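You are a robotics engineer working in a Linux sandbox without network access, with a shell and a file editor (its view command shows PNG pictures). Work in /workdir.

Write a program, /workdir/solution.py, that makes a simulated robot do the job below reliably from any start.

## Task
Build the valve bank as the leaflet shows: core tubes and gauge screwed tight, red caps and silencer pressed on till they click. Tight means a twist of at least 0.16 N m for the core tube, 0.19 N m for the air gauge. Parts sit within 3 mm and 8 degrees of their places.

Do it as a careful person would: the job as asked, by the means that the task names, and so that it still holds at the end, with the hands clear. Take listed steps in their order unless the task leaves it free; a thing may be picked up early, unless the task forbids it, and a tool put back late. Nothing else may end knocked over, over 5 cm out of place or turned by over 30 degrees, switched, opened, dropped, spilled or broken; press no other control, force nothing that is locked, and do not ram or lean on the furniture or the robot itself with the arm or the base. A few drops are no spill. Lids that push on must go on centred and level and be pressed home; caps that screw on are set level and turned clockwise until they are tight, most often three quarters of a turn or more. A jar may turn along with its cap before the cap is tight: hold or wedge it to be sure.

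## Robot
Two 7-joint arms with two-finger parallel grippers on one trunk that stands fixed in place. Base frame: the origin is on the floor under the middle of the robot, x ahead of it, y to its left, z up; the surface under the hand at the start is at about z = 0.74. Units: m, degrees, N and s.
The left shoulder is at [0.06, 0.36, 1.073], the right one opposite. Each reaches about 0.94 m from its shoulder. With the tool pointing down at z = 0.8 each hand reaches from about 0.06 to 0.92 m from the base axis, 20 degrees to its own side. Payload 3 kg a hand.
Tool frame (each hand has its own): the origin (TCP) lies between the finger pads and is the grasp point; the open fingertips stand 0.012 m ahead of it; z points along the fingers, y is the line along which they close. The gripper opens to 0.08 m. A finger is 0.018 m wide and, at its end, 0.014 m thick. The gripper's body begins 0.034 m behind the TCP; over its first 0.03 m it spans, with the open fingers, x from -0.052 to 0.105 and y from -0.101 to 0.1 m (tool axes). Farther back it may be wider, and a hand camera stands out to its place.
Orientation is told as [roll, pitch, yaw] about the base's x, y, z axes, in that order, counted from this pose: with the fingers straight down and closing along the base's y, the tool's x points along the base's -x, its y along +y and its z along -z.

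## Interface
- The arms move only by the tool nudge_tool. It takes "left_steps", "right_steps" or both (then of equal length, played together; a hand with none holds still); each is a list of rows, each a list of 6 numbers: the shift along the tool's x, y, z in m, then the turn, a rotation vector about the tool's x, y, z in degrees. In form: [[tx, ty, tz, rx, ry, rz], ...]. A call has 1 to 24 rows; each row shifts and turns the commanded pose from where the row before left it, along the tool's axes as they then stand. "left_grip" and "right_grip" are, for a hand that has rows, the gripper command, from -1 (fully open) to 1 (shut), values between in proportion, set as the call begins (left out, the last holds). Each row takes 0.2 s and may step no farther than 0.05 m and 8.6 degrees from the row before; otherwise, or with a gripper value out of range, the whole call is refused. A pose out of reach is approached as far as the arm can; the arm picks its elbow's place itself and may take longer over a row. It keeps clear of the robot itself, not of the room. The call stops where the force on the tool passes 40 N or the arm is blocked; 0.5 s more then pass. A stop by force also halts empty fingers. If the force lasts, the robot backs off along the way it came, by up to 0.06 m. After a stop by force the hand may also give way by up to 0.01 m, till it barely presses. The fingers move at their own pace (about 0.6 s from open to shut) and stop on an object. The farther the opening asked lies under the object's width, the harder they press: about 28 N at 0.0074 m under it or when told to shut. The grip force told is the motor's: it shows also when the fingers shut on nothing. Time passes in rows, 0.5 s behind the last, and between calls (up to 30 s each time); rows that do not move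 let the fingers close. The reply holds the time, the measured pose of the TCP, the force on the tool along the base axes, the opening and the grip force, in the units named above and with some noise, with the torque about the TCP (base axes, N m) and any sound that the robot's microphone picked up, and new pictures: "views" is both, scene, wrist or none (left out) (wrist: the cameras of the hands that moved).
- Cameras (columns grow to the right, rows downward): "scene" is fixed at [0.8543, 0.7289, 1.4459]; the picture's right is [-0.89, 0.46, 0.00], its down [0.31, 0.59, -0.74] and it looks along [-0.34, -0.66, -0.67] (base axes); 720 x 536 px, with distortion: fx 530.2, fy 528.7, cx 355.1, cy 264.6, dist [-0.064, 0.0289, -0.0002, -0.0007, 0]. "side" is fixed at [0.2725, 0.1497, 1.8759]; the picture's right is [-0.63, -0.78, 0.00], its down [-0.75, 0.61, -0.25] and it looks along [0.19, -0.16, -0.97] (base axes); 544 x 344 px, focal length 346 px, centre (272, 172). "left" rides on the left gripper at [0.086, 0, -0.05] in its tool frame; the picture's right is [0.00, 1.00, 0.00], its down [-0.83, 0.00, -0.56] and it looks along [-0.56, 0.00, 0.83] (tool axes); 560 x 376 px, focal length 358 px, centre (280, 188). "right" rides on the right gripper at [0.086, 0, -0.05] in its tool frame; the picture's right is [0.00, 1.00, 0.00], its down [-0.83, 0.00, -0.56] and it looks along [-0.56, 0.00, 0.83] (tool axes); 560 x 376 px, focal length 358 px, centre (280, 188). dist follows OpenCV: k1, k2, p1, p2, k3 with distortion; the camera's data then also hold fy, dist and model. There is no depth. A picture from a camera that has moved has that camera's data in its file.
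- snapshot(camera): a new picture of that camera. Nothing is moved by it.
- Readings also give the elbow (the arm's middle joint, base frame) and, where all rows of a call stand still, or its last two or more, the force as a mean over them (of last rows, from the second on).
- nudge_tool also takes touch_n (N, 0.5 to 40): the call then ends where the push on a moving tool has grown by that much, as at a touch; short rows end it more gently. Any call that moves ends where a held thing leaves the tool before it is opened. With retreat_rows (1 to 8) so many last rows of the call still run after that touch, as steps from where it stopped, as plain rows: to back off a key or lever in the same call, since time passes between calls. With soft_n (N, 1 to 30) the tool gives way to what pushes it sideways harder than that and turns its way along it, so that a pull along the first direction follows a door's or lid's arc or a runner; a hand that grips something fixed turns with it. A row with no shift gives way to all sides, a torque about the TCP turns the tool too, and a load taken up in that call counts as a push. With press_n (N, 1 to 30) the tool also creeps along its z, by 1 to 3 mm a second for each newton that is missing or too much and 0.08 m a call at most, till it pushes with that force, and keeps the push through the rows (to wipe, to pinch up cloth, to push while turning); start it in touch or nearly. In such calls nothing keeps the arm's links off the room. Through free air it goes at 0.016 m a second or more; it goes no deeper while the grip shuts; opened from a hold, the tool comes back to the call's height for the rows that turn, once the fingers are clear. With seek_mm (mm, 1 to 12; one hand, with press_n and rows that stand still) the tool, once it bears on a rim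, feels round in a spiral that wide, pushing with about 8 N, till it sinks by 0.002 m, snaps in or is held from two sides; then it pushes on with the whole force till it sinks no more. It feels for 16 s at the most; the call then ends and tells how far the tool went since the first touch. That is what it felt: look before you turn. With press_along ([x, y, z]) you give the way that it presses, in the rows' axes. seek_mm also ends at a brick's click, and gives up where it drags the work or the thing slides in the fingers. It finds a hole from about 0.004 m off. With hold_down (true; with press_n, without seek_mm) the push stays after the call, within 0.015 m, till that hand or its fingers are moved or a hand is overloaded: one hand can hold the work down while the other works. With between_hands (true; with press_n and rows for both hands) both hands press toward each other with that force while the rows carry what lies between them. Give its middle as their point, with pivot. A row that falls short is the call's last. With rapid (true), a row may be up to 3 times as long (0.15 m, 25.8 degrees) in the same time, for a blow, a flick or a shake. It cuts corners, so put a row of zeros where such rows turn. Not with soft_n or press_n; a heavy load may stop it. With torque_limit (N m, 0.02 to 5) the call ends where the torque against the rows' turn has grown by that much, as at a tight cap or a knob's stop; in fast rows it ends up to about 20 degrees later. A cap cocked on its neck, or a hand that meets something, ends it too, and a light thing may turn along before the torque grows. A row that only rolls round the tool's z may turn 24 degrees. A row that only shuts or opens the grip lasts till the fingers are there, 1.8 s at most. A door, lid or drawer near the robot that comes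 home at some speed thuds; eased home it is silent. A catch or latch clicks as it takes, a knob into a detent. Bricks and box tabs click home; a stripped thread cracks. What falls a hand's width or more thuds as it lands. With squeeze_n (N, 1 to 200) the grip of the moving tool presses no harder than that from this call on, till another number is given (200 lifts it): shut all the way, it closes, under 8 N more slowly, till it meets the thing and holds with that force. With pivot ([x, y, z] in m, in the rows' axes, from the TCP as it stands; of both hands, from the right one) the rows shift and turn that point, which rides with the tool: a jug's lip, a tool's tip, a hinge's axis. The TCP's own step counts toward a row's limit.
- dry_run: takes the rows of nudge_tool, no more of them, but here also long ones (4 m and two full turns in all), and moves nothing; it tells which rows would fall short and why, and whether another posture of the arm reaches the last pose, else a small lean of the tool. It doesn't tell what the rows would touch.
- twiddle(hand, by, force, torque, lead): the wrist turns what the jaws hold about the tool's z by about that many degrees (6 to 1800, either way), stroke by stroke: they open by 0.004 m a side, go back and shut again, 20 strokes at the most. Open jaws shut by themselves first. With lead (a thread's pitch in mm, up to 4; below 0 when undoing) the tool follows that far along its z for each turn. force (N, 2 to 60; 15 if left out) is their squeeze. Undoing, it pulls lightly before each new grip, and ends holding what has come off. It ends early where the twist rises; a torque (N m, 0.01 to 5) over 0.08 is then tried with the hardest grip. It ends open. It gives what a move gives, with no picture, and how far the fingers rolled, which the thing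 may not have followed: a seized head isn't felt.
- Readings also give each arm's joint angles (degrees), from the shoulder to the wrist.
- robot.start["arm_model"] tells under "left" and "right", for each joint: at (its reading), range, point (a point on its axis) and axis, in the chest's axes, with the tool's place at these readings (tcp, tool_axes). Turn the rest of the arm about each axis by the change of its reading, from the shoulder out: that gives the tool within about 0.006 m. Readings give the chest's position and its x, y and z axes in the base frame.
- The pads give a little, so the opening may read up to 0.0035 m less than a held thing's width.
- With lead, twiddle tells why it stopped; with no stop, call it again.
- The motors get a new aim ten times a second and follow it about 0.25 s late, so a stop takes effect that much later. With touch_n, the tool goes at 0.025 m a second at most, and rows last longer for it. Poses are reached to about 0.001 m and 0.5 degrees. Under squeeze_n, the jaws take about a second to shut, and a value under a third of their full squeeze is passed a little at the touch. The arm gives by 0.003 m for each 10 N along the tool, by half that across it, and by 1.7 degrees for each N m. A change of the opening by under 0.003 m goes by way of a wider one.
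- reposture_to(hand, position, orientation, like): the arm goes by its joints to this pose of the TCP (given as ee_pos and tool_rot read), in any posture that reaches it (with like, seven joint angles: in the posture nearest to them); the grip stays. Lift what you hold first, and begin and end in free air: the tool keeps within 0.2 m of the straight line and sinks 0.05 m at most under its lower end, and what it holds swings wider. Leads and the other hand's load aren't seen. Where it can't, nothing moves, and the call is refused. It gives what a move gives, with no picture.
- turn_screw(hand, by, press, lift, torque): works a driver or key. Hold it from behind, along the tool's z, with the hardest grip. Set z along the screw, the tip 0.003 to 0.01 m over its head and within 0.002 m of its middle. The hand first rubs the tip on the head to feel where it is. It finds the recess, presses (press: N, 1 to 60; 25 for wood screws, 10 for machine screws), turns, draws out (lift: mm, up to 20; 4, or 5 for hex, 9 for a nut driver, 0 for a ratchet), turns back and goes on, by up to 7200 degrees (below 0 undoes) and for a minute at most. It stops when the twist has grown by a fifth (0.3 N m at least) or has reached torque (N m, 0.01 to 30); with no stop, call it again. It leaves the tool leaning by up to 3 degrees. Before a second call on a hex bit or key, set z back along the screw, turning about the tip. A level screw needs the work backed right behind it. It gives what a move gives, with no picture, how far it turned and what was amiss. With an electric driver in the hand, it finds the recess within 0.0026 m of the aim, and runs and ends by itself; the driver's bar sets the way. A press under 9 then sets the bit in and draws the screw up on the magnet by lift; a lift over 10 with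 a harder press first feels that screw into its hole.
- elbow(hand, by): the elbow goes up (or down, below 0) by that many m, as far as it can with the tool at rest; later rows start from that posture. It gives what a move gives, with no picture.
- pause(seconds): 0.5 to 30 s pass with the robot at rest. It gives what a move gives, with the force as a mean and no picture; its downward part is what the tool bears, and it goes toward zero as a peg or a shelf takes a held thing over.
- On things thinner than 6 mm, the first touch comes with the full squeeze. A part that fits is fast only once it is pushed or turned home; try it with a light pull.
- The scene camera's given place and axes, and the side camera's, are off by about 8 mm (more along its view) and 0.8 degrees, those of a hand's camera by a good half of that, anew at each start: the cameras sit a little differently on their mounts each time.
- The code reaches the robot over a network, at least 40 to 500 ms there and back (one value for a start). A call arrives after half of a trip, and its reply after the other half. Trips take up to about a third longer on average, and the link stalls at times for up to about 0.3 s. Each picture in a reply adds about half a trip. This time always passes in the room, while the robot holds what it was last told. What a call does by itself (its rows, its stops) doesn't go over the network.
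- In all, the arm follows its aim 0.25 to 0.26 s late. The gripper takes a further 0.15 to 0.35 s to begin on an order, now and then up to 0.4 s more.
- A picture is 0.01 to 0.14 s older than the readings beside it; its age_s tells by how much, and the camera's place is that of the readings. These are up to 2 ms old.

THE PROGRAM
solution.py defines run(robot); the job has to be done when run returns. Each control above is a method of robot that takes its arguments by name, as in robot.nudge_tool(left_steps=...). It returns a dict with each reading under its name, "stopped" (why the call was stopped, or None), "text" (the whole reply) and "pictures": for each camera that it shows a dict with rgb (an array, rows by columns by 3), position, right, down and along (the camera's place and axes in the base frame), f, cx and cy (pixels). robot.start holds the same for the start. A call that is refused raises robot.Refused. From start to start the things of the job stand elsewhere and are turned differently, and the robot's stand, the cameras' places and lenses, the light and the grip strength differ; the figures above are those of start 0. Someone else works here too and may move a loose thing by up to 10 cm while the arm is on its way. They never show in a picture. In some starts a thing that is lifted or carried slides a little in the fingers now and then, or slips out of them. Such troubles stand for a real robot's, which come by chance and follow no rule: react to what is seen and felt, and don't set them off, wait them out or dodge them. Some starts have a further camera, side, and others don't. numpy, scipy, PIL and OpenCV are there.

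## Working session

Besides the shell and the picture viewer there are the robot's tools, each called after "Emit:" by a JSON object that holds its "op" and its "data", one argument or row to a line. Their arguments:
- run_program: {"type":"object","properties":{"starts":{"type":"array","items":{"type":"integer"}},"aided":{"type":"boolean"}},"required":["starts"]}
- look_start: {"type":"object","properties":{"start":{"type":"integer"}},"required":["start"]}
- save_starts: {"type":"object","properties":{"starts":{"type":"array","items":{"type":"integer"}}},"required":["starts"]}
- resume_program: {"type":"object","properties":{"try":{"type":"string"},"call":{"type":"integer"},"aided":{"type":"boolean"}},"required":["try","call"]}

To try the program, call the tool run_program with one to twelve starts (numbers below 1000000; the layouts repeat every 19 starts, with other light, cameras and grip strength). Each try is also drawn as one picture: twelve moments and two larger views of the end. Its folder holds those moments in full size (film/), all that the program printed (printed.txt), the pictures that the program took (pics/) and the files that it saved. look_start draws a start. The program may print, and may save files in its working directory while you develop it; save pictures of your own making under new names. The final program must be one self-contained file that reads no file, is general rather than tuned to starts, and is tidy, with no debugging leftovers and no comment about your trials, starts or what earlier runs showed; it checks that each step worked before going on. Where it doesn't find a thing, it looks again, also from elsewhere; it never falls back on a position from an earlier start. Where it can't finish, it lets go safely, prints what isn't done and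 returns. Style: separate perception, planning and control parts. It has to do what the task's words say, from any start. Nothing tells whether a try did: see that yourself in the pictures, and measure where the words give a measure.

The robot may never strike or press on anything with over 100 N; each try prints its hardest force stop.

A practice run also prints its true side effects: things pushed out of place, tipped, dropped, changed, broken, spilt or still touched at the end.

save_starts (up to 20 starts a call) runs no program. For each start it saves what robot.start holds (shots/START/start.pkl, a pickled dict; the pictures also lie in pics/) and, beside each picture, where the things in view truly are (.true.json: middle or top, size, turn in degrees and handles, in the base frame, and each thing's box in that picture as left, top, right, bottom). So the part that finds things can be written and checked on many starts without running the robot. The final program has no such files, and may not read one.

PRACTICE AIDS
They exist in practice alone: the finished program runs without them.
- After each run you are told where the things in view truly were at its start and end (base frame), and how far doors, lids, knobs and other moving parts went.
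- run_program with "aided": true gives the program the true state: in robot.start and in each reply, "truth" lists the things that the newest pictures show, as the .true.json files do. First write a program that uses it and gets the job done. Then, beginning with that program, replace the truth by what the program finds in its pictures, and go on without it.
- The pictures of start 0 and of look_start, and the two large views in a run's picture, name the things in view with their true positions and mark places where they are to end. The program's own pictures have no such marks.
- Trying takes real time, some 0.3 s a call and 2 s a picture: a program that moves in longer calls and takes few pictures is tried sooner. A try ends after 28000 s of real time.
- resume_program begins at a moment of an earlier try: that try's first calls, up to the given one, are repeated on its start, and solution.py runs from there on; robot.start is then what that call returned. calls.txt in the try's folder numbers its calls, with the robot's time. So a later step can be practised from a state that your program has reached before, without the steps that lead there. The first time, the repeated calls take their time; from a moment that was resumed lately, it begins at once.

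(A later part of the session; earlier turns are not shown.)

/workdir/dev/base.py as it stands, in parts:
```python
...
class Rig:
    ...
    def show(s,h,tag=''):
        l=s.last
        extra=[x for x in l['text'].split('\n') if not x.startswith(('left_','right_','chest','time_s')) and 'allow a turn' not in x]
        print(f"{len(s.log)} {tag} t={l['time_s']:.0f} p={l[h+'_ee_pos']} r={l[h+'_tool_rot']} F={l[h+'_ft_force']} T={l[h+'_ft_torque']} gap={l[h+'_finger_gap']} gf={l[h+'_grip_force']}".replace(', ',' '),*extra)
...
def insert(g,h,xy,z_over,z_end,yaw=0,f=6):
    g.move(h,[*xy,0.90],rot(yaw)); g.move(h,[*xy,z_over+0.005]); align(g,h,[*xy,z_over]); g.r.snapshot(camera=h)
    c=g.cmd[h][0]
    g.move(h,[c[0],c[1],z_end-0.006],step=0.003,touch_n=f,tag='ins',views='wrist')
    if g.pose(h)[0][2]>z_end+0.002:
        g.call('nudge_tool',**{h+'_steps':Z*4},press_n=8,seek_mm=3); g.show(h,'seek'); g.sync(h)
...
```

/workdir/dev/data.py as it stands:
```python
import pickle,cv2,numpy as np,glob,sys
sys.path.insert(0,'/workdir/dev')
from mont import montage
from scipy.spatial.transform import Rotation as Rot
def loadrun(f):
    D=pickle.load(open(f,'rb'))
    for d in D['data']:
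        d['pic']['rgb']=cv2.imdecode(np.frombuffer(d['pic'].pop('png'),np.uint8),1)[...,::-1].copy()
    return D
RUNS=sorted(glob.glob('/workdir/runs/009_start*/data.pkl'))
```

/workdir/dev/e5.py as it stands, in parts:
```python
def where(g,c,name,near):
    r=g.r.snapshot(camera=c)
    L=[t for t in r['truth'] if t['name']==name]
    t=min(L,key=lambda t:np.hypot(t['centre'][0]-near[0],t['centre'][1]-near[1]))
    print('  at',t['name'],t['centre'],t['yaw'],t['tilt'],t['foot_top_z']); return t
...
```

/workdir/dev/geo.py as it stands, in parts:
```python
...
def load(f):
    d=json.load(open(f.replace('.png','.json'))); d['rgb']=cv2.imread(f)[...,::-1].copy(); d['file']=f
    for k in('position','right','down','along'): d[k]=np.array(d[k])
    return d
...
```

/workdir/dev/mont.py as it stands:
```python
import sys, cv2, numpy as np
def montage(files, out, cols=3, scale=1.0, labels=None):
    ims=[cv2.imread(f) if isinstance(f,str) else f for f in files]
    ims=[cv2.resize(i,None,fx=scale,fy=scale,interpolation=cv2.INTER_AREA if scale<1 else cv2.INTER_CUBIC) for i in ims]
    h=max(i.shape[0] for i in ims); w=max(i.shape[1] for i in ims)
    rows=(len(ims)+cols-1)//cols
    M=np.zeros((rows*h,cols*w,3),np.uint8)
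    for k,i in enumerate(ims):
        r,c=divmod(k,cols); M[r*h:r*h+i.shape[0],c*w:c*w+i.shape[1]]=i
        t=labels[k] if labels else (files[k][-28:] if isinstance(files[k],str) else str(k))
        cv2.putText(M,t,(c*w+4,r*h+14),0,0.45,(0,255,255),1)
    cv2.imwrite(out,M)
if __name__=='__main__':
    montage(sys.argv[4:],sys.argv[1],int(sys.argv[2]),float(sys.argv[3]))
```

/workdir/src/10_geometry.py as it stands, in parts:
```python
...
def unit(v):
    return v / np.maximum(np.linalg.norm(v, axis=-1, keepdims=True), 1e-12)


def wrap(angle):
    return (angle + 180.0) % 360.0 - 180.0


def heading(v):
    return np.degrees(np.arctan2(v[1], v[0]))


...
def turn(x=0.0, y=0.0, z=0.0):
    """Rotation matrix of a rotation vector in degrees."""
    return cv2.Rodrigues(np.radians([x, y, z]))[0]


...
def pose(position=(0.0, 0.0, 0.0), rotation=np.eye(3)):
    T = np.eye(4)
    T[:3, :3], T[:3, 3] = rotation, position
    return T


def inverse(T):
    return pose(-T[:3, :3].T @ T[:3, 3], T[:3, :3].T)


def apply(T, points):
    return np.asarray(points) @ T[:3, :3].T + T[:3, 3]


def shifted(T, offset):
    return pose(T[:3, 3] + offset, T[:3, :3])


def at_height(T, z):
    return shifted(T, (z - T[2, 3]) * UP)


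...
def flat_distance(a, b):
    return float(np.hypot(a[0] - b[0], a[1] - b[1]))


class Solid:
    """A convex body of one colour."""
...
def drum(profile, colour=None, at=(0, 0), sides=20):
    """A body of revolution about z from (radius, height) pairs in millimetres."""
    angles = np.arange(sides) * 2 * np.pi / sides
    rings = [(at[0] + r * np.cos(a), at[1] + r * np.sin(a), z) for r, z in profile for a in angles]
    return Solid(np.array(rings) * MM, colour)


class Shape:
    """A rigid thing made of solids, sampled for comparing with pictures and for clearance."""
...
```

View /workdir/view/m6.png

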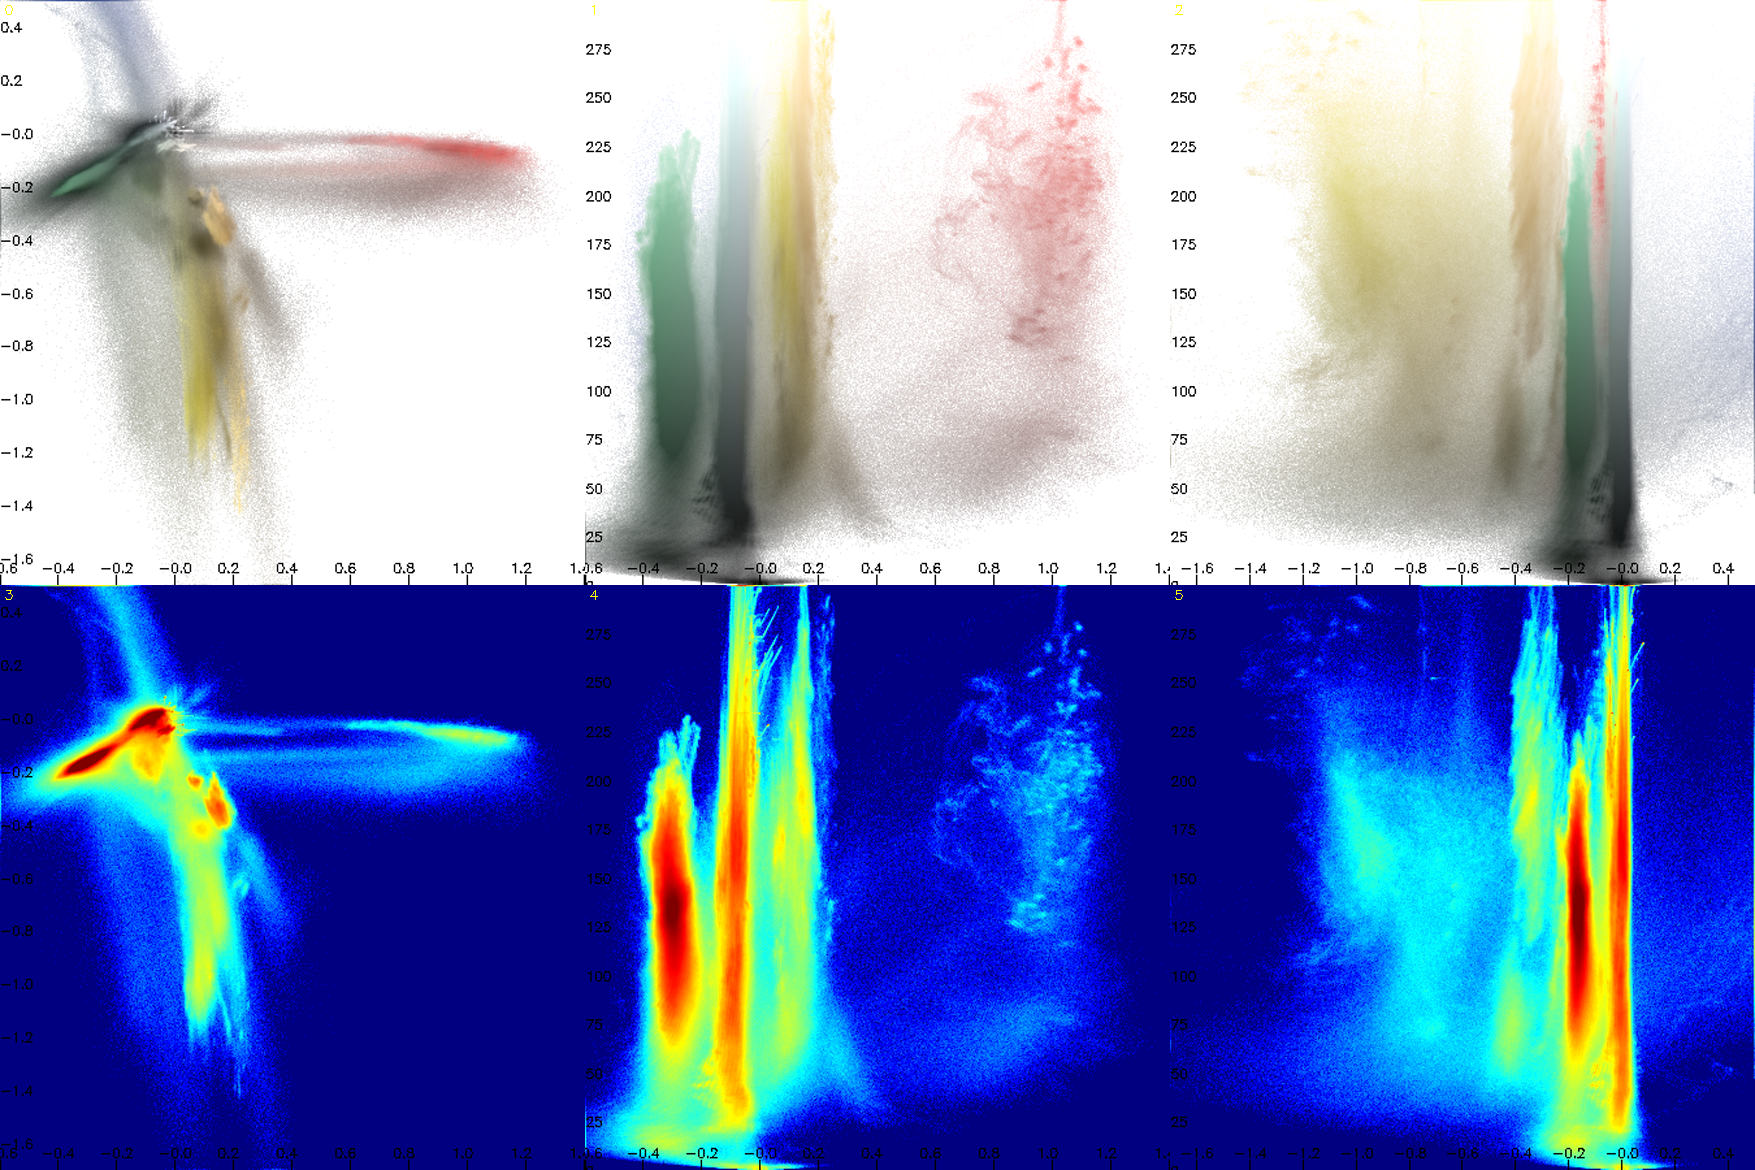

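```bash
cd /workdir; cat > src/20_shapes.py <<'E'


# ======================================================================================
# The things
# ======================================================================================

STEEL, GREEN, RED, BRASS, BROWN, WOOD, BLACK, PALE = range(1, 9)
TABLE_Z = 0.740

PLUNGER = Shape(drum([(5, 0), (5.4, 1.5)], BLACK),
                drum([(6, 1.5), (6, 36.6), (4.6, 38)], STEEL), spacing=1.8 * MM)
TUBE = Shape(drum([(15, 0), (15, 9)], BRASS),
             drum([(9, 9), (9, 44), (8, 45)], STEEL),
             drum([(5.3, 45), (5.3, 53.3), (4.2, 54.5)], STEEL))
COIL = Shape(box((-15, 15), (-15, 15), (0, 34), BLACK),
             box((15, 60), (-9, 9), (12, 29), BLACK),
             box((39.5, 48.5), (-4.5, 4.5), (29, 29.5), BRASS),
             box((49, 55), (-3, 3), (0, 12), BRASS), spacing=3 * MM)
CAP = Shape(drum([(12, 0), (12, 12), (10, 14)], RED))
GAUGE = Shape(drum([(4.5, 0), (4.5, 20)], BRASS),
              drum([(20.5, 20), (20.5, 37.8)], BLACK, sides=28),
              drum([(19, 37.8), (19, 38)], PALE, sides=28), spacing=3 * MM)
SILENCER = Shape(drum([(3.5, 0), (3.5, 12)], BRASS),
                 drum([(8.5, 12), (8.5, 17)], BRASS),
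                 drum([(8, 17), (8, 42), (6.5, 44)], BROWN), spacing=2 * MM)

SEATS = (90 * MM, 30 * MM, -30 * MM, -90 * MM)
COLLAR_Z = 39 * MM
MANIFOLD = Shape(box((-40, 70), (-195, 195), (0, 8), PALE),
                 box((-25, 25), (-172, 172), (8, 36), PALE),
                 box((42, 62), (-115, 115), (8, 60), PALE),
                 *(drum([(9.25, 36), (9.25, 42)], BRASS, (0, y / MM)) for y in SEATS),
                 *(box((-35, -25), (y / MM - 6, y / MM + 6), (15, 27)) for y in SEATS), spacing=4 * MM)
BLOCK = Shape(box((-22, 22), (-68, 68), (0, 22), WOOD), spacing=4 * MM)


def finger(side, gap):
    """One finger, in the tool's frame."""
    inner = gap / MM / 2
    outline = [(inner, 12), (inner + 14.5, 12), (inner + 15, -8), (inner + 26, -24), (inner + 26, -34),
               (inner, -34)]
    return Solid(np.array([(x, side * y, z) for y, z in outline for x in (-9.5, 9.5)]) * MM, BLACK)
E
cat > src/30_perception.py <<'E'


# ======================================================================================
# Perception
# ======================================================================================

TABLE_COLOUR = np.array([100.0, 131.0, 110.0], np.float32)
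CAMERA_MOUNT = pose([0.086, 0.0, -0.05],
                    np.array([[0, 1, 0], [-0.8267, 0, -0.5627], [-0.5627, 0, 0.8267]]).T)


def ramp(x, low, high):
    return np.clip((x - low) / (high - low), 0.0, 1.0)


def blur(image, sigma):
    return cv2.GaussianBlur(image, (0, 0), sigma)


def sample(image, uv):
    """Bilinear values of a picture at the pixel positions uv (..., 2); zero outside it."""
    flat = np.ascontiguousarray(uv, np.float32).reshape(-1, uv.shape[-2], 2)
    values = cv2.remap(image, flat, None, cv2.INTER_LINEAR)
    return values.reshape(uv.shape[:-1] + image.shape[2:])


@dataclass
class Calibration:
    """What is learnt about one hand: its camera's true mount and the offset of its readings."""
    mount: np.ndarray = field(default_factory=CAMERA_MOUNT.copy)
    offset: np.ndarray = field(default_factory=lambda: np.zeros(3))
    gain: np.ndarray = field(default_factory=lambda: np.ones(3, np.float32))


class View:
    """One picture of a hand camera, with its colours and edges."""

    def __init__(self, picture, tcp, gap, calibration):
        axes = np.column_stack([picture["right"], picture["down"], picture["along"]])
        u, _, vt = np.linalg.svd(axes @ CAMERA_MOUNT[:3, :3].T)
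        self.tool_read, self.gap, self.calibration = pose(tcp, u @ vt), gap, calibration
        self.focal, self.centre = picture["f"], np.array([picture["cx"], picture["cy"]]) - 0.5
        rgb = picture["rgb"].astype(np.float32)
        red, green, blue = np.log(rgb + 1).transpose(2, 0, 1)
        table = (red + blue - 2 * green < -0.3) & (red - green < -0.15) & (blue - green < 0.03)
        if table.mean() > 0.1:
            calibration.gain = TABLE_COLOUR / np.median(rgb[table], axis=0)
        self.rgb = rgb * calibration.gain

    @property
    def tool(self):
        return shifted(self.tool_read, self.calibration.offset)

    @property
    def camera(self):
        return self.tool @ self.calibration.mount

    def project(self, points, frame=np.eye(4)):
        """Pixels and depths of points given in a frame, or in each of a stack of frames."""
        T = inverse(self.camera) @ frame
        local = points @ np.swapaxes(T[..., :3, :3], -1, -2) + T[..., None, :3, 3]
        depth = np.maximum(local[..., 2], 5 * MM)
        return local[..., :2] / depth[..., None] * self.focal + self.centre, depth

    def on_plane(self, uv, z):
        """Where the rays through pixels meet the level plane at height z."""
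        camera, flat = self.camera, (np.asarray(uv) - self.centre) / self.focal
        rays = flat @ camera[:3, :2].T + camera[:3, 2]
        return camera[:3, 3] + rays * ((z - camera[2, 3]) / np.minimum(rays[..., 2:], -0.02))

    def outline(self, solids, frame, margin=0):
        """Mask of the pixels that solids cover."""
        mask = np.zeros(self.rgb.shape[:2], np.uint8)
        for solid in solids:
            uv, depth = self.project(solid.corners, frame)
            if depth.max() > 5 * MM:
                cv2.fillConvexPoly(mask, cv2.convexHull(uv.round().astype(np.int32)), 1)
        return cv2.dilate(mask, np.ones((2 * margin + 1,) * 2, np.uint8)) > 0

    @cached_property
    def clear(self):
        """1 where the hand's own fingers are not in the way."""
        mask = ~self.outline([finger(side, self.gap) for side in (-1, 1)], self.tool, margin=8)
        mask[[0, -1]] = mask[:, [0, -1]] = False
        return mask.astype(np.float32)

    @cached_property
    def colours(self):
        """For each colour, how surely each pixel has it."""
        rgb = blur(self.rgb, 0.6)
        red, green, blue = np.log(rgb + 8).transpose(2, 0, 1)
        warmth, yellow, light = red - green, green - blue, rgb.max(axis=2)
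        is_red = ramp(warmth - 0.8 * yellow, 0.1, 0.4)
        is_green = ramp(-warmth, 0.08, 0.18) * ramp(light, 28, 45)
        is_warm = ramp(warmth + 0.6 * yellow, 0.1, 0.3) * ramp(warmth, -0.15, 0.0) * (1 - is_red)
        neutral = np.clip(1 - is_red - is_green - is_warm, 0, 1)
        return {RED: is_red, GREEN: is_green, STEEL: neutral,
                BRASS: is_warm * ramp(yellow, 0.2, 0.45),
                BROWN: is_warm * ramp(warmth, 0.05, 0.22) * ramp(yellow, 0.2, 0.4),
                WOOD: is_warm * ramp(yellow, 0.62, 0.5),
                BLACK: neutral * ramp(light, 85, 55), PALE: neutral * ramp(light, 45, 75)}

    @cached_property
    def edges(self):
        """Edge strength against the surroundings, as the cosine and sine of twice the direction."""
        logs = np.log(blur(self.rgb, 0.7) + 12)
        level = logs.mean(axis=2, keepdims=True)
        channels = np.concatenate([level, 1.5 * (logs - level)], axis=2)
        dx, dy = (cv2.Scharr(channels, cv2.CV_32F, *order) / 32 for order in ((1, 0), (0, 1)))
        xx, yy, xy = (dx * dx).sum(axis=2), (dy * dy).sum(axis=2), (dx * dy).sum(axis=2)
        strength = np.sqrt(xx + yy) + 1e-6
        scale = 1 / (strength * (1.5 * blur(strength, 2.5) + 0.25 * strength + 0.012))
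        return np.dstack([(yy - xx) * scale, -2 * xy * scale])

    @cached_property
    def broad_edges(self):
        return 1.5 * blur(self.edges, 1.8)


def collar_marks(view):
    """Middles of the brass blobs that have a collar's size."""
    brass = cv2.resize(view.colours[BRASS], None, fx=3, fy=3, interpolation=cv2.INTER_CUBIC) > 0.5
    marks = []
    for contour in cv2.findContours(brass.astype(np.uint8), cv2.RETR_EXTERNAL, cv2.CHAIN_APPROX_NONE)[0]:
        hull = cv2.convexHull(contour)
        moments = cv2.moments(hull)
        if moments["m00"] < 400 or hull.min() < 3 or (hull.max(axis=0) > np.array(brass.shape[::-1]) - 4).any():
            continue
        rim = view.on_plane((hull[:, 0] + 0.5) / 3 - 0.5, TABLE_Z + COLLAR_Z)[:, :2]
        narrow, wide = sorted(cv2.minAreaRect(rim.astype(np.float32))[1])
        if 16 * MM < narrow < 22 * MM and wide < 30 * MM and cv2.contourArea(contour) > 0.85 * moments["m00"]:
            marks.append((np.array([moments["m10"], moments["m01"]]) / moments["m00"] + 0.5) / 3 - 0.5)
    return np.reshape(marks, (-1, 2))


def find_manifold(views):
    """The manifold's rough pose, from the evenest row of four collars; None if there is none."""
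    best, found = 10 * MM, None
    for view in views:
        spots = view.on_plane(collar_marks(view), TABLE_Z + COLLAR_Z)
        for right, left in itertools.permutations(spots, 2):
            row = left - right
            error = abs(np.linalg.norm(row) - (SEATS[0] - SEATS[-1])) / 2 + sum(
                np.linalg.norm(spots - right - row * k / 3, axis=1).min() for k in (1, 2))
            if row[1] > 0 and error < best:
                best, found = error, at_height(pose((left + right) / 2, turn(z=heading(row) - 90)), TABLE_Z)
    return found


def calibrate(views, manifold):
    """Adjusts the hands' calibrations and the manifold's pose together to the collars as seen.

    Returns the pose and the typical error left, in pixels."""
    collars = np.array([[0, y, COLLAR_Z] for y in SEATS])
    hands = list({id(view.calibration): view.calibration for view in views}.values())
    sightings = []
    for view in views:
        marks = collar_marks(view)
        for uv, spot in zip(marks, view.on_plane(marks, TABLE_Z + COLLAR_Z)):
            misses = np.linalg.norm(apply(manifold, collars) - spot, axis=1)
            if misses.min() < 25 * MM:
                sightings.append((view, collars[[misses.argmin()]], uv))
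    spread = np.tile([6 * MM] * 3 + [0.6] * 3 + [1.5 * MM] * 3, len(hands))

    def adopt(x):
        for hand, values in zip(hands, (x[3:] * spread).reshape(-1, 9)):
            hand.mount, hand.offset = CAMERA_MOUNT @ pose(values[:3], turn(*values[3:6])), values[6:]
        return manifold @ pose([x[0] * MM, x[1] * MM, 0], turn(z=x[2]))

    def errors(x):
        frame = adopt(x)
        return np.concatenate([view.project(point, frame)[0][0] - uv for view, point, uv in sightings]
                              + [0.1 * x[3:]])

    fit = least_squares(errors, np.zeros(3 + len(spread)), loss="soft_l1", f_scale=0.3)
    return adopt(fit.x), np.median(abs(fit.fun[:2 * len(sightings)]))
E
cat > dev/lib.py <<'E'
import sys,glob; sys.path.insert(0,'/workdir/dev')
from data import *
for _f in sorted(glob.glob('/workdir/src/[1-4]*.py')): exec(compile(open(_f).read(),_f,'exec'))
def views_of(D):
    cal={'left':Calibration(),'right':Calibration()}; V=[]
    for d in D['data']:
        h=d['hand']; v=View(d['pic'],d['read'][h+'_ee_pos'],d['read'][h+'_finger_gap'],cal[h]); v.tag=d['tag']; v.hand=h; v.truth=d['truth']; V.append(v)
    return V,cal
def prepared(f):
    D=loadrun(f); V,cal=views_of(D)
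    M=find_manifold([v for v in V if v.tag=='survey'])
    M,err=calibrate([v for v in V if v.tag!='close'],M)
    return D,V,cal,M,err
def bgr(v): return np.ascontiguousarray(np.clip(v.rgb,0,255).astype(np.uint8)[...,::-1])
E
cat > dev/t1.py <<'E'
exec(open('/workdir/dev/lib.py').read())
import time
for f in RUNS:
    t=time.time(); D,V,cal,M,err=prepared(f)
    print(f[-20:-9],(M[:2,3]*1000).round(1),round(heading(M[:,0]),2),round(err,2),[len(collar_marks(v)) for v in V if v.tag=='cal'],round(time.time()-t,1))
    for h in cal: E=inverse(CAMERA_MOUNT)@cal[h].mount; print('   ',h,(E[:3,3]*1000).round(1),Rotation.from_matrix(E[:3,:3]).as_rotvec(degrees=True).round(2),(cal[h].offset*1000).round(1))
E
python3 dev/t1.py
```

```text
009_start19 [568.1 -20. ] 0.06 0.11 [4, 3, 4, 3, 3, 3, 3, 4, 3, 4, 3, 3, 3, 3] 4.8
    left [ 7.4 -2.7  0. ] [-0.14  0.08  0.16] [-0.  -0.   1.4]
    right [ 0.6  2.4 -0.3] [0.09 0.38 0.02] [0.  0.  0.8]
009_start21 [567.9 -19.8] -0.06 0.15 [4, 3, 4, 3, 3, 3, 3, 4, 3, 4, 3, 3, 4, 3] 5.0
    left [-4.7 -4.2  2.8] [-0.72  0.12  0.03] [0.  0.  1.9]
    right [ 2.2 -2.9 -6.2] [ 0.01 -0.18  0.09] [-0.  -0.   0.5]
009_start24 [568.2 -19.9] -0.01 0.11 [4, 3, 4, 3, 3, 3, 3, 4, 3, 4, 3, 3, 3, 3] 3.4
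    left [ 1.8 -4.6  1.9] [-0.1  -0.1   0.16] [-0.  -0.1  0.3]
    right [ 0.2  0.2 -1.2] [0.2  0.06 0.35] [0.  0.1 0.7]
009_start27 [567.9  80.2] 0.02 0.11 [4, 3, 4, 3, 3, 3, 3, 4, 3, 4, 3, 3, 3, 3] 3.4
    left [-0.1  0.9 -2.8] [-0.17  0.26 -0.28] [ 0.1 -0.   0.3]
    right [-2.2  4.1  6. ] [ 0.2   0.34 -0.4 ] [-0.1  0.   0.2]
009_start29 [668.   30.2] -0.06 0.13 [4, 3, 4, 3, 3, 3, 3, 4, 3, 4, 3, 3, 4, 3] 3.6
    left [-1.9 -2.  -4.3] [ 0.02  0.1  -0.05] [ 0.  -0.   0.4]
    right [ 0.3 -2.4 -3.6] [-0.12 -0.12  0.21] [-0.   0.   0.6]
009_start32 [617.9  80.3] 0.02 0.16 [4, 3, 4, 3, 3, 4, 3, 4, 3, 4, 3, 3, 3, 3] 4.2
    left [-0.2 -4.3 -7.6] [-0.05 -0.3  -0.03] [ 0.  -0.   0.8]
    right [-1.4 -5.6 -1.5] [-0.35  0.2  -0.12] [-0.   0.   0.9]
009_start34 [568.2 -69.9] 0.03 0.11 [4, 3, 4, 3, 3, 3, 3, 4, 3, 4, 3, 3, 3, 3] 3.6
    left [ 0.9  1.2 -3.6] [-0.26  0.1  -0.54] [-0.  -0.1  0.6]
    right [-0.8  0.9  2. ] [ 0.18 -0.03  0.13] [0.  0.1 0.8]
009_start36 [668.  -19.5] 0.03 0.12 [4, 3, 4, 3, 3, 4, 3, 4, 3, 4, 3, 3, 3, 3] 3.5
    left [-2.9 -0.5 -8.9] [ 0.29 -0.44 -0.13] [-0.  -0.1  0.6]
    right [ 2.9 -2.  -3.5] [-0.15 -0.08  0.13] [0.  0.1 0.5]
009_start37 [ 568.1 -119.7] -0.01 0.13 [4, 4, 4, 4, 3, 4, 3, 4, 3, 4, 3, 3, 3, 3] 3.7
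    left [-2.5 -1.8 -6.9] [ 0.14  0.34 -0.41] [ 0.  -0.1  0.1]
    right [-3.1  5.4 -7.7] [ 0.57  0.06 -0.28] [-0.   0.1  0.7]
```

```bash
cd /workdir; python3 - <<'E'
s=open('src/30_perception.py').read()
s=s.replace('''    """What is learnt about one hand: its camera's true mount and the offset of its readings."""
    mount: np.ndarray = field(default_factory=CAMERA_MOUNT.copy)
    offset: np.ndarray = field(default_factory=lambda: np.zeros(3))
''','''    """What is learnt about a hand camera: how it really sits, and its colour balance."""
    mount: np.ndarray = field(default_factory=CAMERA_MOUNT.copy)
''')
s=s.replace("self.tool_read, self.gap","self.tool, self.gap")
s=s.replace('''    @property
    def tool(self):
        return shifted(self.tool_read, self.calibration.offset)

''','')
s=s.replace(" + [0.6] * 3 + [1.5 * MM] * 3,"," + [0.6] * 3,").replace("reshape(-1, 9)","reshape(-1, 6)")
s=s.replace("hand.mount, hand.offset = CAMERA_MOUNT @ pose(values[:3], turn(*values[3:6])), values[6:]","hand.mount = CAMERA_MOUNT @ pose(values[:3], turn(*values[3:]))")
s+='''

@dataclass(eq=False)
class Thing:
    shape: Shape
    pose: np.ndarray
    score: float = 0.0

    @property
    def middle(self):
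        return apply(self.pose, self.shape.middle)

    @property
    def cloud(self):
        return apply(self.pose, self.shape.cloud)

    def hides(self, points, eye):
        back = inverse(self.pose)
        return self.shape.hides(apply(back, points), apply(back, eye))

    def screens(self, other, eye):
        """Whether it may stand between the eye and another thing."""
        ray = other.middle - eye
        nearest = eye + ray * np.clip((self.middle - eye) @ ray / (ray @ ray), 0, 1)
        return np.linalg.norm(self.middle - nearest) < self.shape.radius + other.shape.radius


class Sighting:
    """The surface and the edges of a thing that a view ought to show."""

    def __init__(self, thing, view, others=()):
        shape, eye = thing.shape, view.camera[:3, 3]
        local_eye = apply(inverse(thing.pose), eye)
        screens = [other for other in others if other.screens(thing, eye)]

        def in_sight(points):
            world = apply(thing.pose, points)
            seen = sample(view.clear, view.project(world)[0]) > 0.9
            for other in screens:
                seen &= ~other.hides(world, eye)
            return seen

        points, normals, colours = shape.surface
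        rays = unit(local_eye - points)
        facing = (rays * normals).sum(axis=1)
        mirrors_room = (2 * facing[:, None] * normals - rays) @ thing.pose[2, :3] > 0.4
        keep = (facing > 0.15) & (colours > 0) & ((colours != STEEL) | mirrors_room)
        keep[keep] = ~shape.hides(points[keep], local_eye)
        points, colours, area = points[keep], colours[keep], facing[keep] / max(facing[keep].sum(), 1e-9)
        seen = in_sight(points) if len(points) else np.zeros(0, bool)
        self.patches = [(colour, points[seen & (colours == colour)], area[seen & (colours == colour)])
                        for colour in set(colours[seen])]
        self.area = area[seen].sum()

        edges = shape.edges
        rays = unit(local_eye - edges[:, :3])
        first, second = ((rays * edges[:, k:k + 3]).sum(axis=1) > 0 for k in (6, 9))
        crease = (edges[:, 6:9] * edges[:, 9:12]).sum(axis=1) < 0.8
        weight = np.where(first != second, 1.0, 0.4 * (first & crease)) * edges[:, 12]
        keep = weight > 0
        keep[keep] = ~shape.hides(edges[keep, :3], local_eye)
        edges = edges[keep]
        step = np.diff([view.project(edges[:, :3] + k * MM * edges[:, 3:6], thing.pose)[0] for k in (0, 1)], axis=0)[0]
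        weight = weight[keep] * np.linalg.norm(step, axis=1)
        seen = in_sight(edges[:, :3])
        weight, twice = weight[seen] / weight.sum(), 2 * np.arctan2(step[seen, 1], step[seen, 0])
        self.view, self.lines, self.share = view, edges[seen, :3], weight.sum()
        self.expected = np.column_stack([np.cos(twice), np.sin(twice)]) * weight[:, None]
        self.sharpness = 1 / (np.linalg.norm(thing.middle - eye) + 0.1) ** 2

    def colour_fit(self, poses):
        return sum(((2 * sample(self.view.colours[colour], self.view.project(points, poses)[0]) - 1) @ area
                    for colour, points, area in self.patches), np.zeros(len(poses)))

    def edge_fit(self, poses, broad):
        found = sample(self.view.broad_edges if broad else self.view.edges, self.view.project(self.lines, poses)[0])
        return np.einsum("hnk,nk->h", found, self.expected)


class Match:
    """Rates poses close to a thing's own by how well they agree with several views."""

    def __init__(self, thing, views, others=(), most=4):
        views = sorted((view for view in views if view.shows(thing)),
                       key=lambda view: np.linalg.norm(view.camera[:3, 3] - thing.middle))
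        sightings = (Sighting(thing, view, others) for view in views)
        self.sightings = list(itertools.islice((s for s in sightings if s.share > 0.3), most))

    def fits(self, poses, broad=False):
        """The agreement in colour and in edges, each about 1 at best."""
        colour = sum(s.sharpness * s.colour_fit(poses) for s in self.sightings)
        edge = sum(s.sharpness * s.edge_fit(poses, broad) for s in self.sightings)
        return (colour / max(sum(s.sharpness * s.area for s in self.sightings), 1e-9),
                edge / sum(s.sharpness * s.share for s in self.sightings))

    def rate(self, poses, broad=False):
        colour, edge = self.fits(poses, broad)
        return (0.5 if broad else 0.25) * colour + edge


def moved(thing, steps):
    """The thing's pose after each of the steps (shift, then turn about its middle)."""
    poses = np.tile(np.eye(4), (len(steps), 1, 1))
    turns = Rotation.from_rotvec(steps[:, 3:] / thing.shape.radius).as_matrix()
    poses[:, :3, :3] = turns @ thing.pose[:3, :3]
    poses[:, :3, 3] = turns @ (thing.pose[:3, 3] - thing.middle) + thing.middle + steps[:, :3]
    return poses


def refine(thing, views, others, freedoms, strides=(3, 1.5, 0.8, 0.4, 0.2)):
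    """Climbs from a thing's pose to the best one nearby, along the given rows of freedoms."""
    combinations = np.array([c for c in itertools.product((0, -1, 1), repeat=len(freedoms))
                             if np.count_nonzero(c) <= 2])
    thing, match = Thing(thing.shape, thing.pose, -1.0), None
    for stride in strides:
        if match is None or stride > 0.5:
            match = Match(thing, views, others)
        if not match.sightings:
            return Thing(thing.shape, thing.pose, -1.0)
        for _ in range(6):
            poses = moved(thing, combinations @ freedoms * stride * MM)
            rates = match.rate(poses, broad=stride > 1)
            thing.pose, thing.score = poses[rates.argmax()], rates.max()
            if rates.argmax() == 0:
                break
    return thing
'''
s=s.replace('''    def outline(self''','''    def shows(self, thing):
        (uv,), (depth,) = self.project(thing.middle[None])
        return depth > 30 * MM and (abs(uv - self.centre) < self.centre + 0.5 * thing.shape.radius * self.focal / depth).all()

    def outline(self''')
open('src/30_perception.py','w').write(s)
s=open('src/20_shapes.py').read().replace("COLLAR_Z = 39 * MM","COLLAR_Z = 38.3 * MM"); open('src/20_shapes.py','w').write(s)
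E
cat >> dev/lib.py <<'E'
import os,pickle
def cached(f):
    D=loadrun(f); V,cal=views_of(D); c=f.replace('data.pkl','cal.pkl')
    if os.path.exists(c):
        M,m=pickle.load(open(c,'rb'))
        for h in cal: cal[h].mount=m[h]
    else:
        M,err=calibrate([v for v in V if v.tag!='close'],find_manifold([v for v in V if v.tag=='survey']))
        pickle.dump((M,{h:cal[h].mount for h in cal}),open(c,'wb'))
    return D,V,cal,M
SH={'valve plunger':'PLUNGER','core tube':'TUBE','valve coil':'COIL','coil cap':'CAP','air gauge':'GAUGE','exhaust silencer':'SILENCER'}
def true_thing(t):
    c=np.array(t['centre']); R=np.eye(3); 
    if t['name']=='valve coil':
        R=turn(z=t['yaw']+90); c=c-R[:,0]*0.0225
    return Thing(globals()[SH[t['name']]],pose([c[0],c[1],t['foot_top_z'][0]],R))
def draw(im,v,th,col=(0,255,255),s=1,o=(0,0),others=()):
    S=Sighting(th,v,others)
    if len(S.lines):
        for u in (v.project(S.lines,th.pose)[0]+0.5-o)*s-0.5: cv2.circle(im,tuple(np.round(u*16).astype(int).tolist()),10,col,-1,cv2.LINE_AA,4)
def crop(v,th,size=110,s=3,col=(255,0,255)):
    c=v.project(th.middle[None])[0][0]; o=np.clip(np.round(c-size/2).astype(int),0,[560-size,376-size])
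    im=cv2.resize(bgr(v)[o[1]:o[1]+size,o[0]:o[0]+size],None,fx=s,fy=s,interpolation=cv2.INTER_CUBIC); draw(im,v,th,col,s,o); return im
XY=np.eye(6)[[0,1]]; XYA=np.eye(6)[[0,1,5]]
E
cat > dev/t2.py <<'E'
exec(open('/workdir/dev/lib.py').read())
import time
res={}; ims={}
for f in RUNS:
    D,V,cal,M=cached(f); man=Thing(MANIFOLD,M)
    for v in V:
        if v.tag!='close': continue
        t=min(v.truth,key=lambda t:flat_distance(t['centre'],v.tool[:3,3]))
        if flat_distance(t['centre'],v.tool[:3,3])>0.04 or t['tilt']: continue
        th=true_thing(t); r=refine(th,[v],[man],XYA if t['name']=='valve coil' else XY)
        if r.score<0: continue
        e=v.tool[:3,:3].T@(r.pose[:3,3]-th.pose[:3,3])*1000
        c,ed=Match(r,[v],[man]).fits(r.pose[None])
        res.setdefault(t['name'],[]).append([e[0],e[1],wrap(heading(r.pose[:,0])-heading(th.pose[:,0])),c[0],ed[0]])
        if v.tool[2,3]<0.835: ims.setdefault(t['name'],[]).append(crop(v,th,150,2.6))
for k,a in res.items():
    a=np.array(a); print(k,len(a),'mean',a.mean(0).round(2),'sd',a.std(0).round(2),'min',a.min(0).round(2),'max',a.max(0).round(2))
montage([i for k in ims for i in ims[k][:4]],'view/m7.png',4,1)
E
time python3 dev/t2.py
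```

```text
core tube 33 mean [-1.14 -0.07  0.    0.88  0.51] sd [0.35 0.34 0.   0.07 0.04] min [-1.94 -0.74  0.    0.57  0.44] max [-0.54  0.64  0.    0.95  0.58]
valve coil 33 mean [ 0.1  -0.11 -0.11  0.74  0.58] sd [0.75 0.54 0.85 0.16 0.05] min [-1.   -1.34 -2.75  0.24  0.51] max [1.73 1.4  1.7  0.92 0.69]
valve plunger 32 mean [0.68 0.09 0.   0.89 0.69] sd [0.31 0.28 0.   0.06 0.08] min [ 0.11 -0.69  0.    0.74  0.43] max [1.27 0.62 0.   0.99 0.83]
coil cap 32 mean [-0.12 -0.12  0.    0.92  0.76] sd [0.36 0.42 0.   0.07 0.05] min [-0.72 -0.9   0.    0.52  0.53] max [0.73 0.72 0.   0.96 0.85]
real	0m47.068s
user	0m45.380s
sys	0m2.554s
```

View /workdir/view/m7.png

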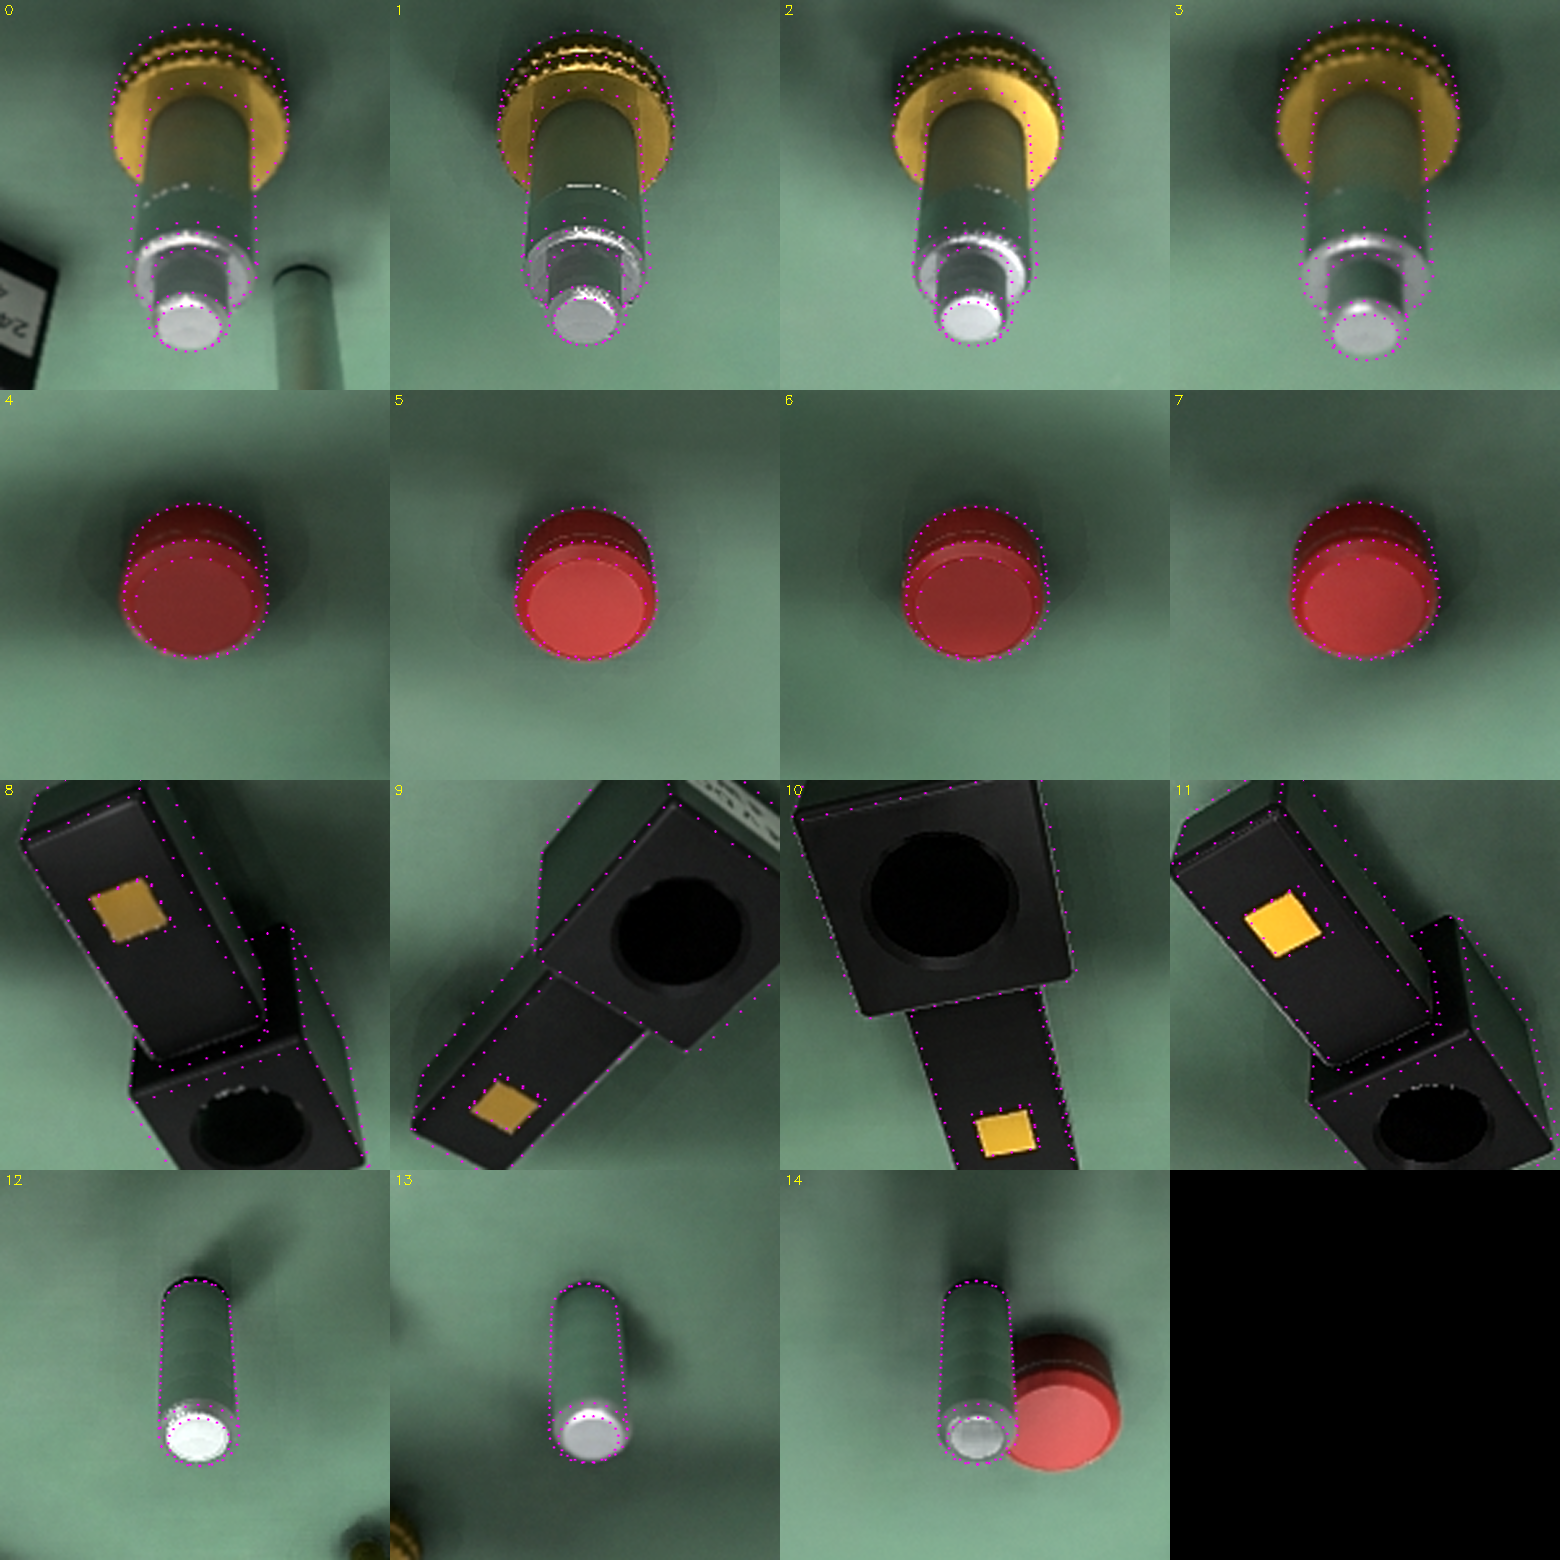

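```bash
cd /workdir; cat > dev/dims.py <<'E'
exec(open('/workdir/dev/lib.py').read())
B={
'valve plunger':(lambda p:Shape(drum([(p[0],0),(p[0],p[1])],BLACK),drum([(p[2],p[1]),(p[2],p[3]),(p[4],38)],STEEL),spacing=1.8*MM),[5.6,1.5,5.8,36.6,4.2]),
'core tube':(lambda p:Shape(drum([(p[0],0),(p[1],1.5),(p[1],p[2]-1),(p[8],p[2])],BRASS),drum([(p[3],p[2]),(p[3],p[4]-1),(p[3]-1,p[4])],STEEL),drum([(p[5],p[4]),(p[5],p[6]-1.2),(p[7],p[6])],STEEL)),[13.5,15,11,8.6,45,5,54.5,4,14.5]),
'valve coil':(lambda p:Shape(box((-p[0],p[0]),(-p[0],p[0]),(0,p[1]),BLACK),box((p[0],p[2]),(-p[3],p[3]),(p[4],p[5]),BLACK),box((p[6]-p[7],p[6]+p[7]),(-p[7],p[7]),(p[5],p[5]+.2),BRASS),drum([(p[8],p[1]),(p[8],p[1]+.1)],BLACK),box((49,55),(-3,3),(0,p[4]),BRASS),spacing=3*MM),[14.8,34,60,9,13,30,44,4,9.5]),
'coil cap':(lambda p:Shape(drum([(p[0],0),(p[1],p[2]),(p[3],p[4])],RED)),[11.8,12,12,10,14])}
name=sys.argv[1]; build,p=B[name]; p=np.array(p,float)
inst=[]
for f in RUNS:
    D,V,cal,M=cached(f); man=Thing(MANIFOLD,M)
    for t in V[-1].truth:
        if t['name']!=name or t['tilt'] or t['foot_top_z'][0]>0.741: continue
        th=true_thing(t); vs=[v for v in V if v.shows(th) and np.linalg.norm(v.camera[:3,3]-th.middle)<0.21]
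        if vs: inst.append([th.pose,vs[:3],man,th.pose.copy()])
print(len(inst),sum(len(i[1]) for i in inst))
def total(p):
    sh=build(p); s=0
    for T,vs,man,_ in inst:
        m=Match(Thing(sh,T),vs,[])
        if m.sightings: s+=m.fits(T[None])[1][0]
    return s/len(inst)
best=total(p)
for rnd,st in enumerate((0.6,0.3,0.3,0.15)):
    for k in range(len(p)):
        for sg in(1,-1):
            n=0
            while n<4:
                q=p.copy(); q[k]+=sg*st; s=total(q)
                if s>best+1e-4: best,p=s,q; n+=1
                else: break
            if n: break
    print(name,round(best,3),p.round(2),flush=True)
sh=build(p); E=[]
for T,vs,man,T0 in inst:
    v=min(vs,key=lambda v:np.linalg.norm(v.camera[:3,3]-T[:3,3]))
    r=refine(Thing(sh,T0),[v],[man],XYA if name=='valve coil' else XY); E.append(v.tool[:3,:3].T@(r.pose[:3,3]-T0[:3,3])*1000)
print('bias',np.mean(E,0).round(2),np.std(E,0).round(2))
E
(python3 dev/dims.py 'valve plunger'; python3 dev/dims.py 'valve coil') > /tmp/a.txt & (python3 dev/dims.py 'core tube'; python3 dev/dims.py 'coil cap') > /tmp/b.txt; wait; cat /tmp/a.txt /tmp/b.txt
```

```text
27 53
valve plunger 0.603 [ 6.2  0.3  5.8 35.4  4.2]
30 43
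valve coil 0.578 [14.2 33.4 59.4  9.  13.6 28.8 44.6  4.6  9.5]
valve coil 0.614 [14.5 32.8 59.7  9.3 13.9 28.8 44.6  4.3  8.9]
valve coil 0.617 [14.5 32.5 59.7  9.3 13.9 28.8 44.6  4.3  8.9]
valve coil 0.623 [14.65 32.35 59.7   9.3  13.9  28.8  44.45  4.3   8.9 ]
bias [-0.16 -0.06  0.  ] [0.36 0.37 0.  ]
33 49
core tube 0.576 [14.1 15.  12.2  8.6 46.2  5.  53.9  4.6 14.5]
core tube 0.582 [14.1 15.  11.9  8.3 46.2  5.  53.6  4.6 14.5]
core tube 0.582 [14.1 15.  11.9  8.3 46.2  5.  53.6  4.6 14.5]
core tube 0.585 [14.25 14.85 11.9   8.45 46.35  4.85 53.45  4.6  14.5 ]
bias [-0.02 -0.08  0.  ] [0.3  0.36 0.  ]
28 42
coil cap 0.731 [11.8 12.  12.6 10.  14. ]
coil cap 0.731 [11.8 12.  12.6 10.  14. ]
coil cap 0.731 [11.8 12.  12.6 10.  14. ]
coil cap 0.731 [11.8 12.  12.6 10.  14. ]
bias [ 0.12 -0.03  0.  ] [0.4  0.42 0.  ]Traceback (most recent call last):
  File "/workdir/dev/dims.py", line 28, in <module>
    q=p.copy(); q[k]+=sg*st; s=total(q)
                               ~~~~~^^^
  File "/workdir/dev/dims.py", line 17, in total
    sh=build(p); s=0
  File "/workdir/dev/dims.py", line 3, in <lambda>
    'valve plunger':(lambda p:Shape(drum([(p[0],0),(p[0],p[1])],BLACK),drum([(p[2],p[1]),(p[2],p[3]),(p[4],38)],STEEL),spacing=1.8*MM),[5.6,1.5,5.8,36.6,4.2]),
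                                    ~~~~^^^^^^^^^^^^^^^^^^^^^^^^^^^^^^
  File "/workdir/src/10_geometry.py", line 148, in drum
    return Solid(np.array(rings) * MM, colour)
  File "/workdir/src/10_geometry.py", line 95, in __init__
    hull = ConvexHull(corners)
  File "scipy/spatial/_qhull.pyx", line 2492, in scipy.spatial._qhull.ConvexHull.__init__
  File "scipy/spatial/_qhull.pyx", line 356, in scipy.spatial._qhull._Qhull.__init__
scipy.spatial._qhull.QhullError: QH6154 Qhull precision error: Initial simplex is flat (facet 1 is coplanar with the interior point)

While executing:  | qhull i Qt
Options selected for Qhull 2020.2.r 2020/08/31:
  run-id 1704311133  incidence  Qtriangulate  _pre-merge  _zero-centrum
  _max-width 0.012  Error-roundoff 8.2e-18  _one-merge 5.7e-17
  _near-inside 2.9e-16  Visible-distance 1.6e-17  U-max-coplanar 1.6e-17
  Width-outside 3.3e-17  _wide-facet 9.8e-17  _maxoutside 6.5e-17

The input to qhull appears to be less than 3 dimensional, or a
computation has overflowed.

Qhull could not construct a clearly convex simplex from points:
- p31(v4): -0.0056 -0.0018 5.6e-20
- p15(v3): -1.1e-18 -0.0059     0
- p0(v2): 0.0059     0     0
- p10(v1): -0.0059 7.2e-19     0

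The center point is coplanar with a facet, or a vertex is coplanar
with a neighboring facet.  The maximum round off error for
computing distances is 8.2e-18.  The center point, facets and distances
to the center point are as follows:

center point -0.001403 -0.001931 1.388e-20

facet p15 p0 p10 distance= -1.4e-20
facet p31 p0 p10 distance= -4.5e-20
facet p31 p15 p10 distance= -1.1e-19
facet p31 p15 p0 distance= -1.7e-20

These points either have a maximum or minimum x-coordinate, or
they maximize the determinant for k coordinates.  Trial points
are first selected from points that maximize a coordinate.

The min and max coordinates for each dimension are:
  0:   -0.0059    0.0059  difference= 0.0118
  1:   -0.0059    0.0059  difference= 0.0118
  2:         0  5.551e-20  difference= 5.551e-20

If the input should be full dimensional, you have several options that
may determine an initial simplex:
  - use 'QJ'  to joggle the input and make it full dimensional
  - use 'QbB' to scale the points to the unit cube
  - use 'QR0' to randomly rotate the input for different maximum points
  - use 'Qs'  to search all points for the initial simplex
  - use 'En'  to specify a maximum roundoff error less than 8.2e-18.
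  - trace execution with 'T3' to see the determinant for each point.

If the input is lower dimensional:
  - use 'QJ' to joggle the input and make it full dimensional
  - use 'Qbk:0Bk:0' to delete coordinate k from the input.  You should
    pick the coordinate with the least range.  The hull will have the
    correct topology.
  - determine the flat containing the points, rotate the points
    into a coordinate plane, and delete the other coordinates.
  - add one or more points to make the input full dimensional.
```

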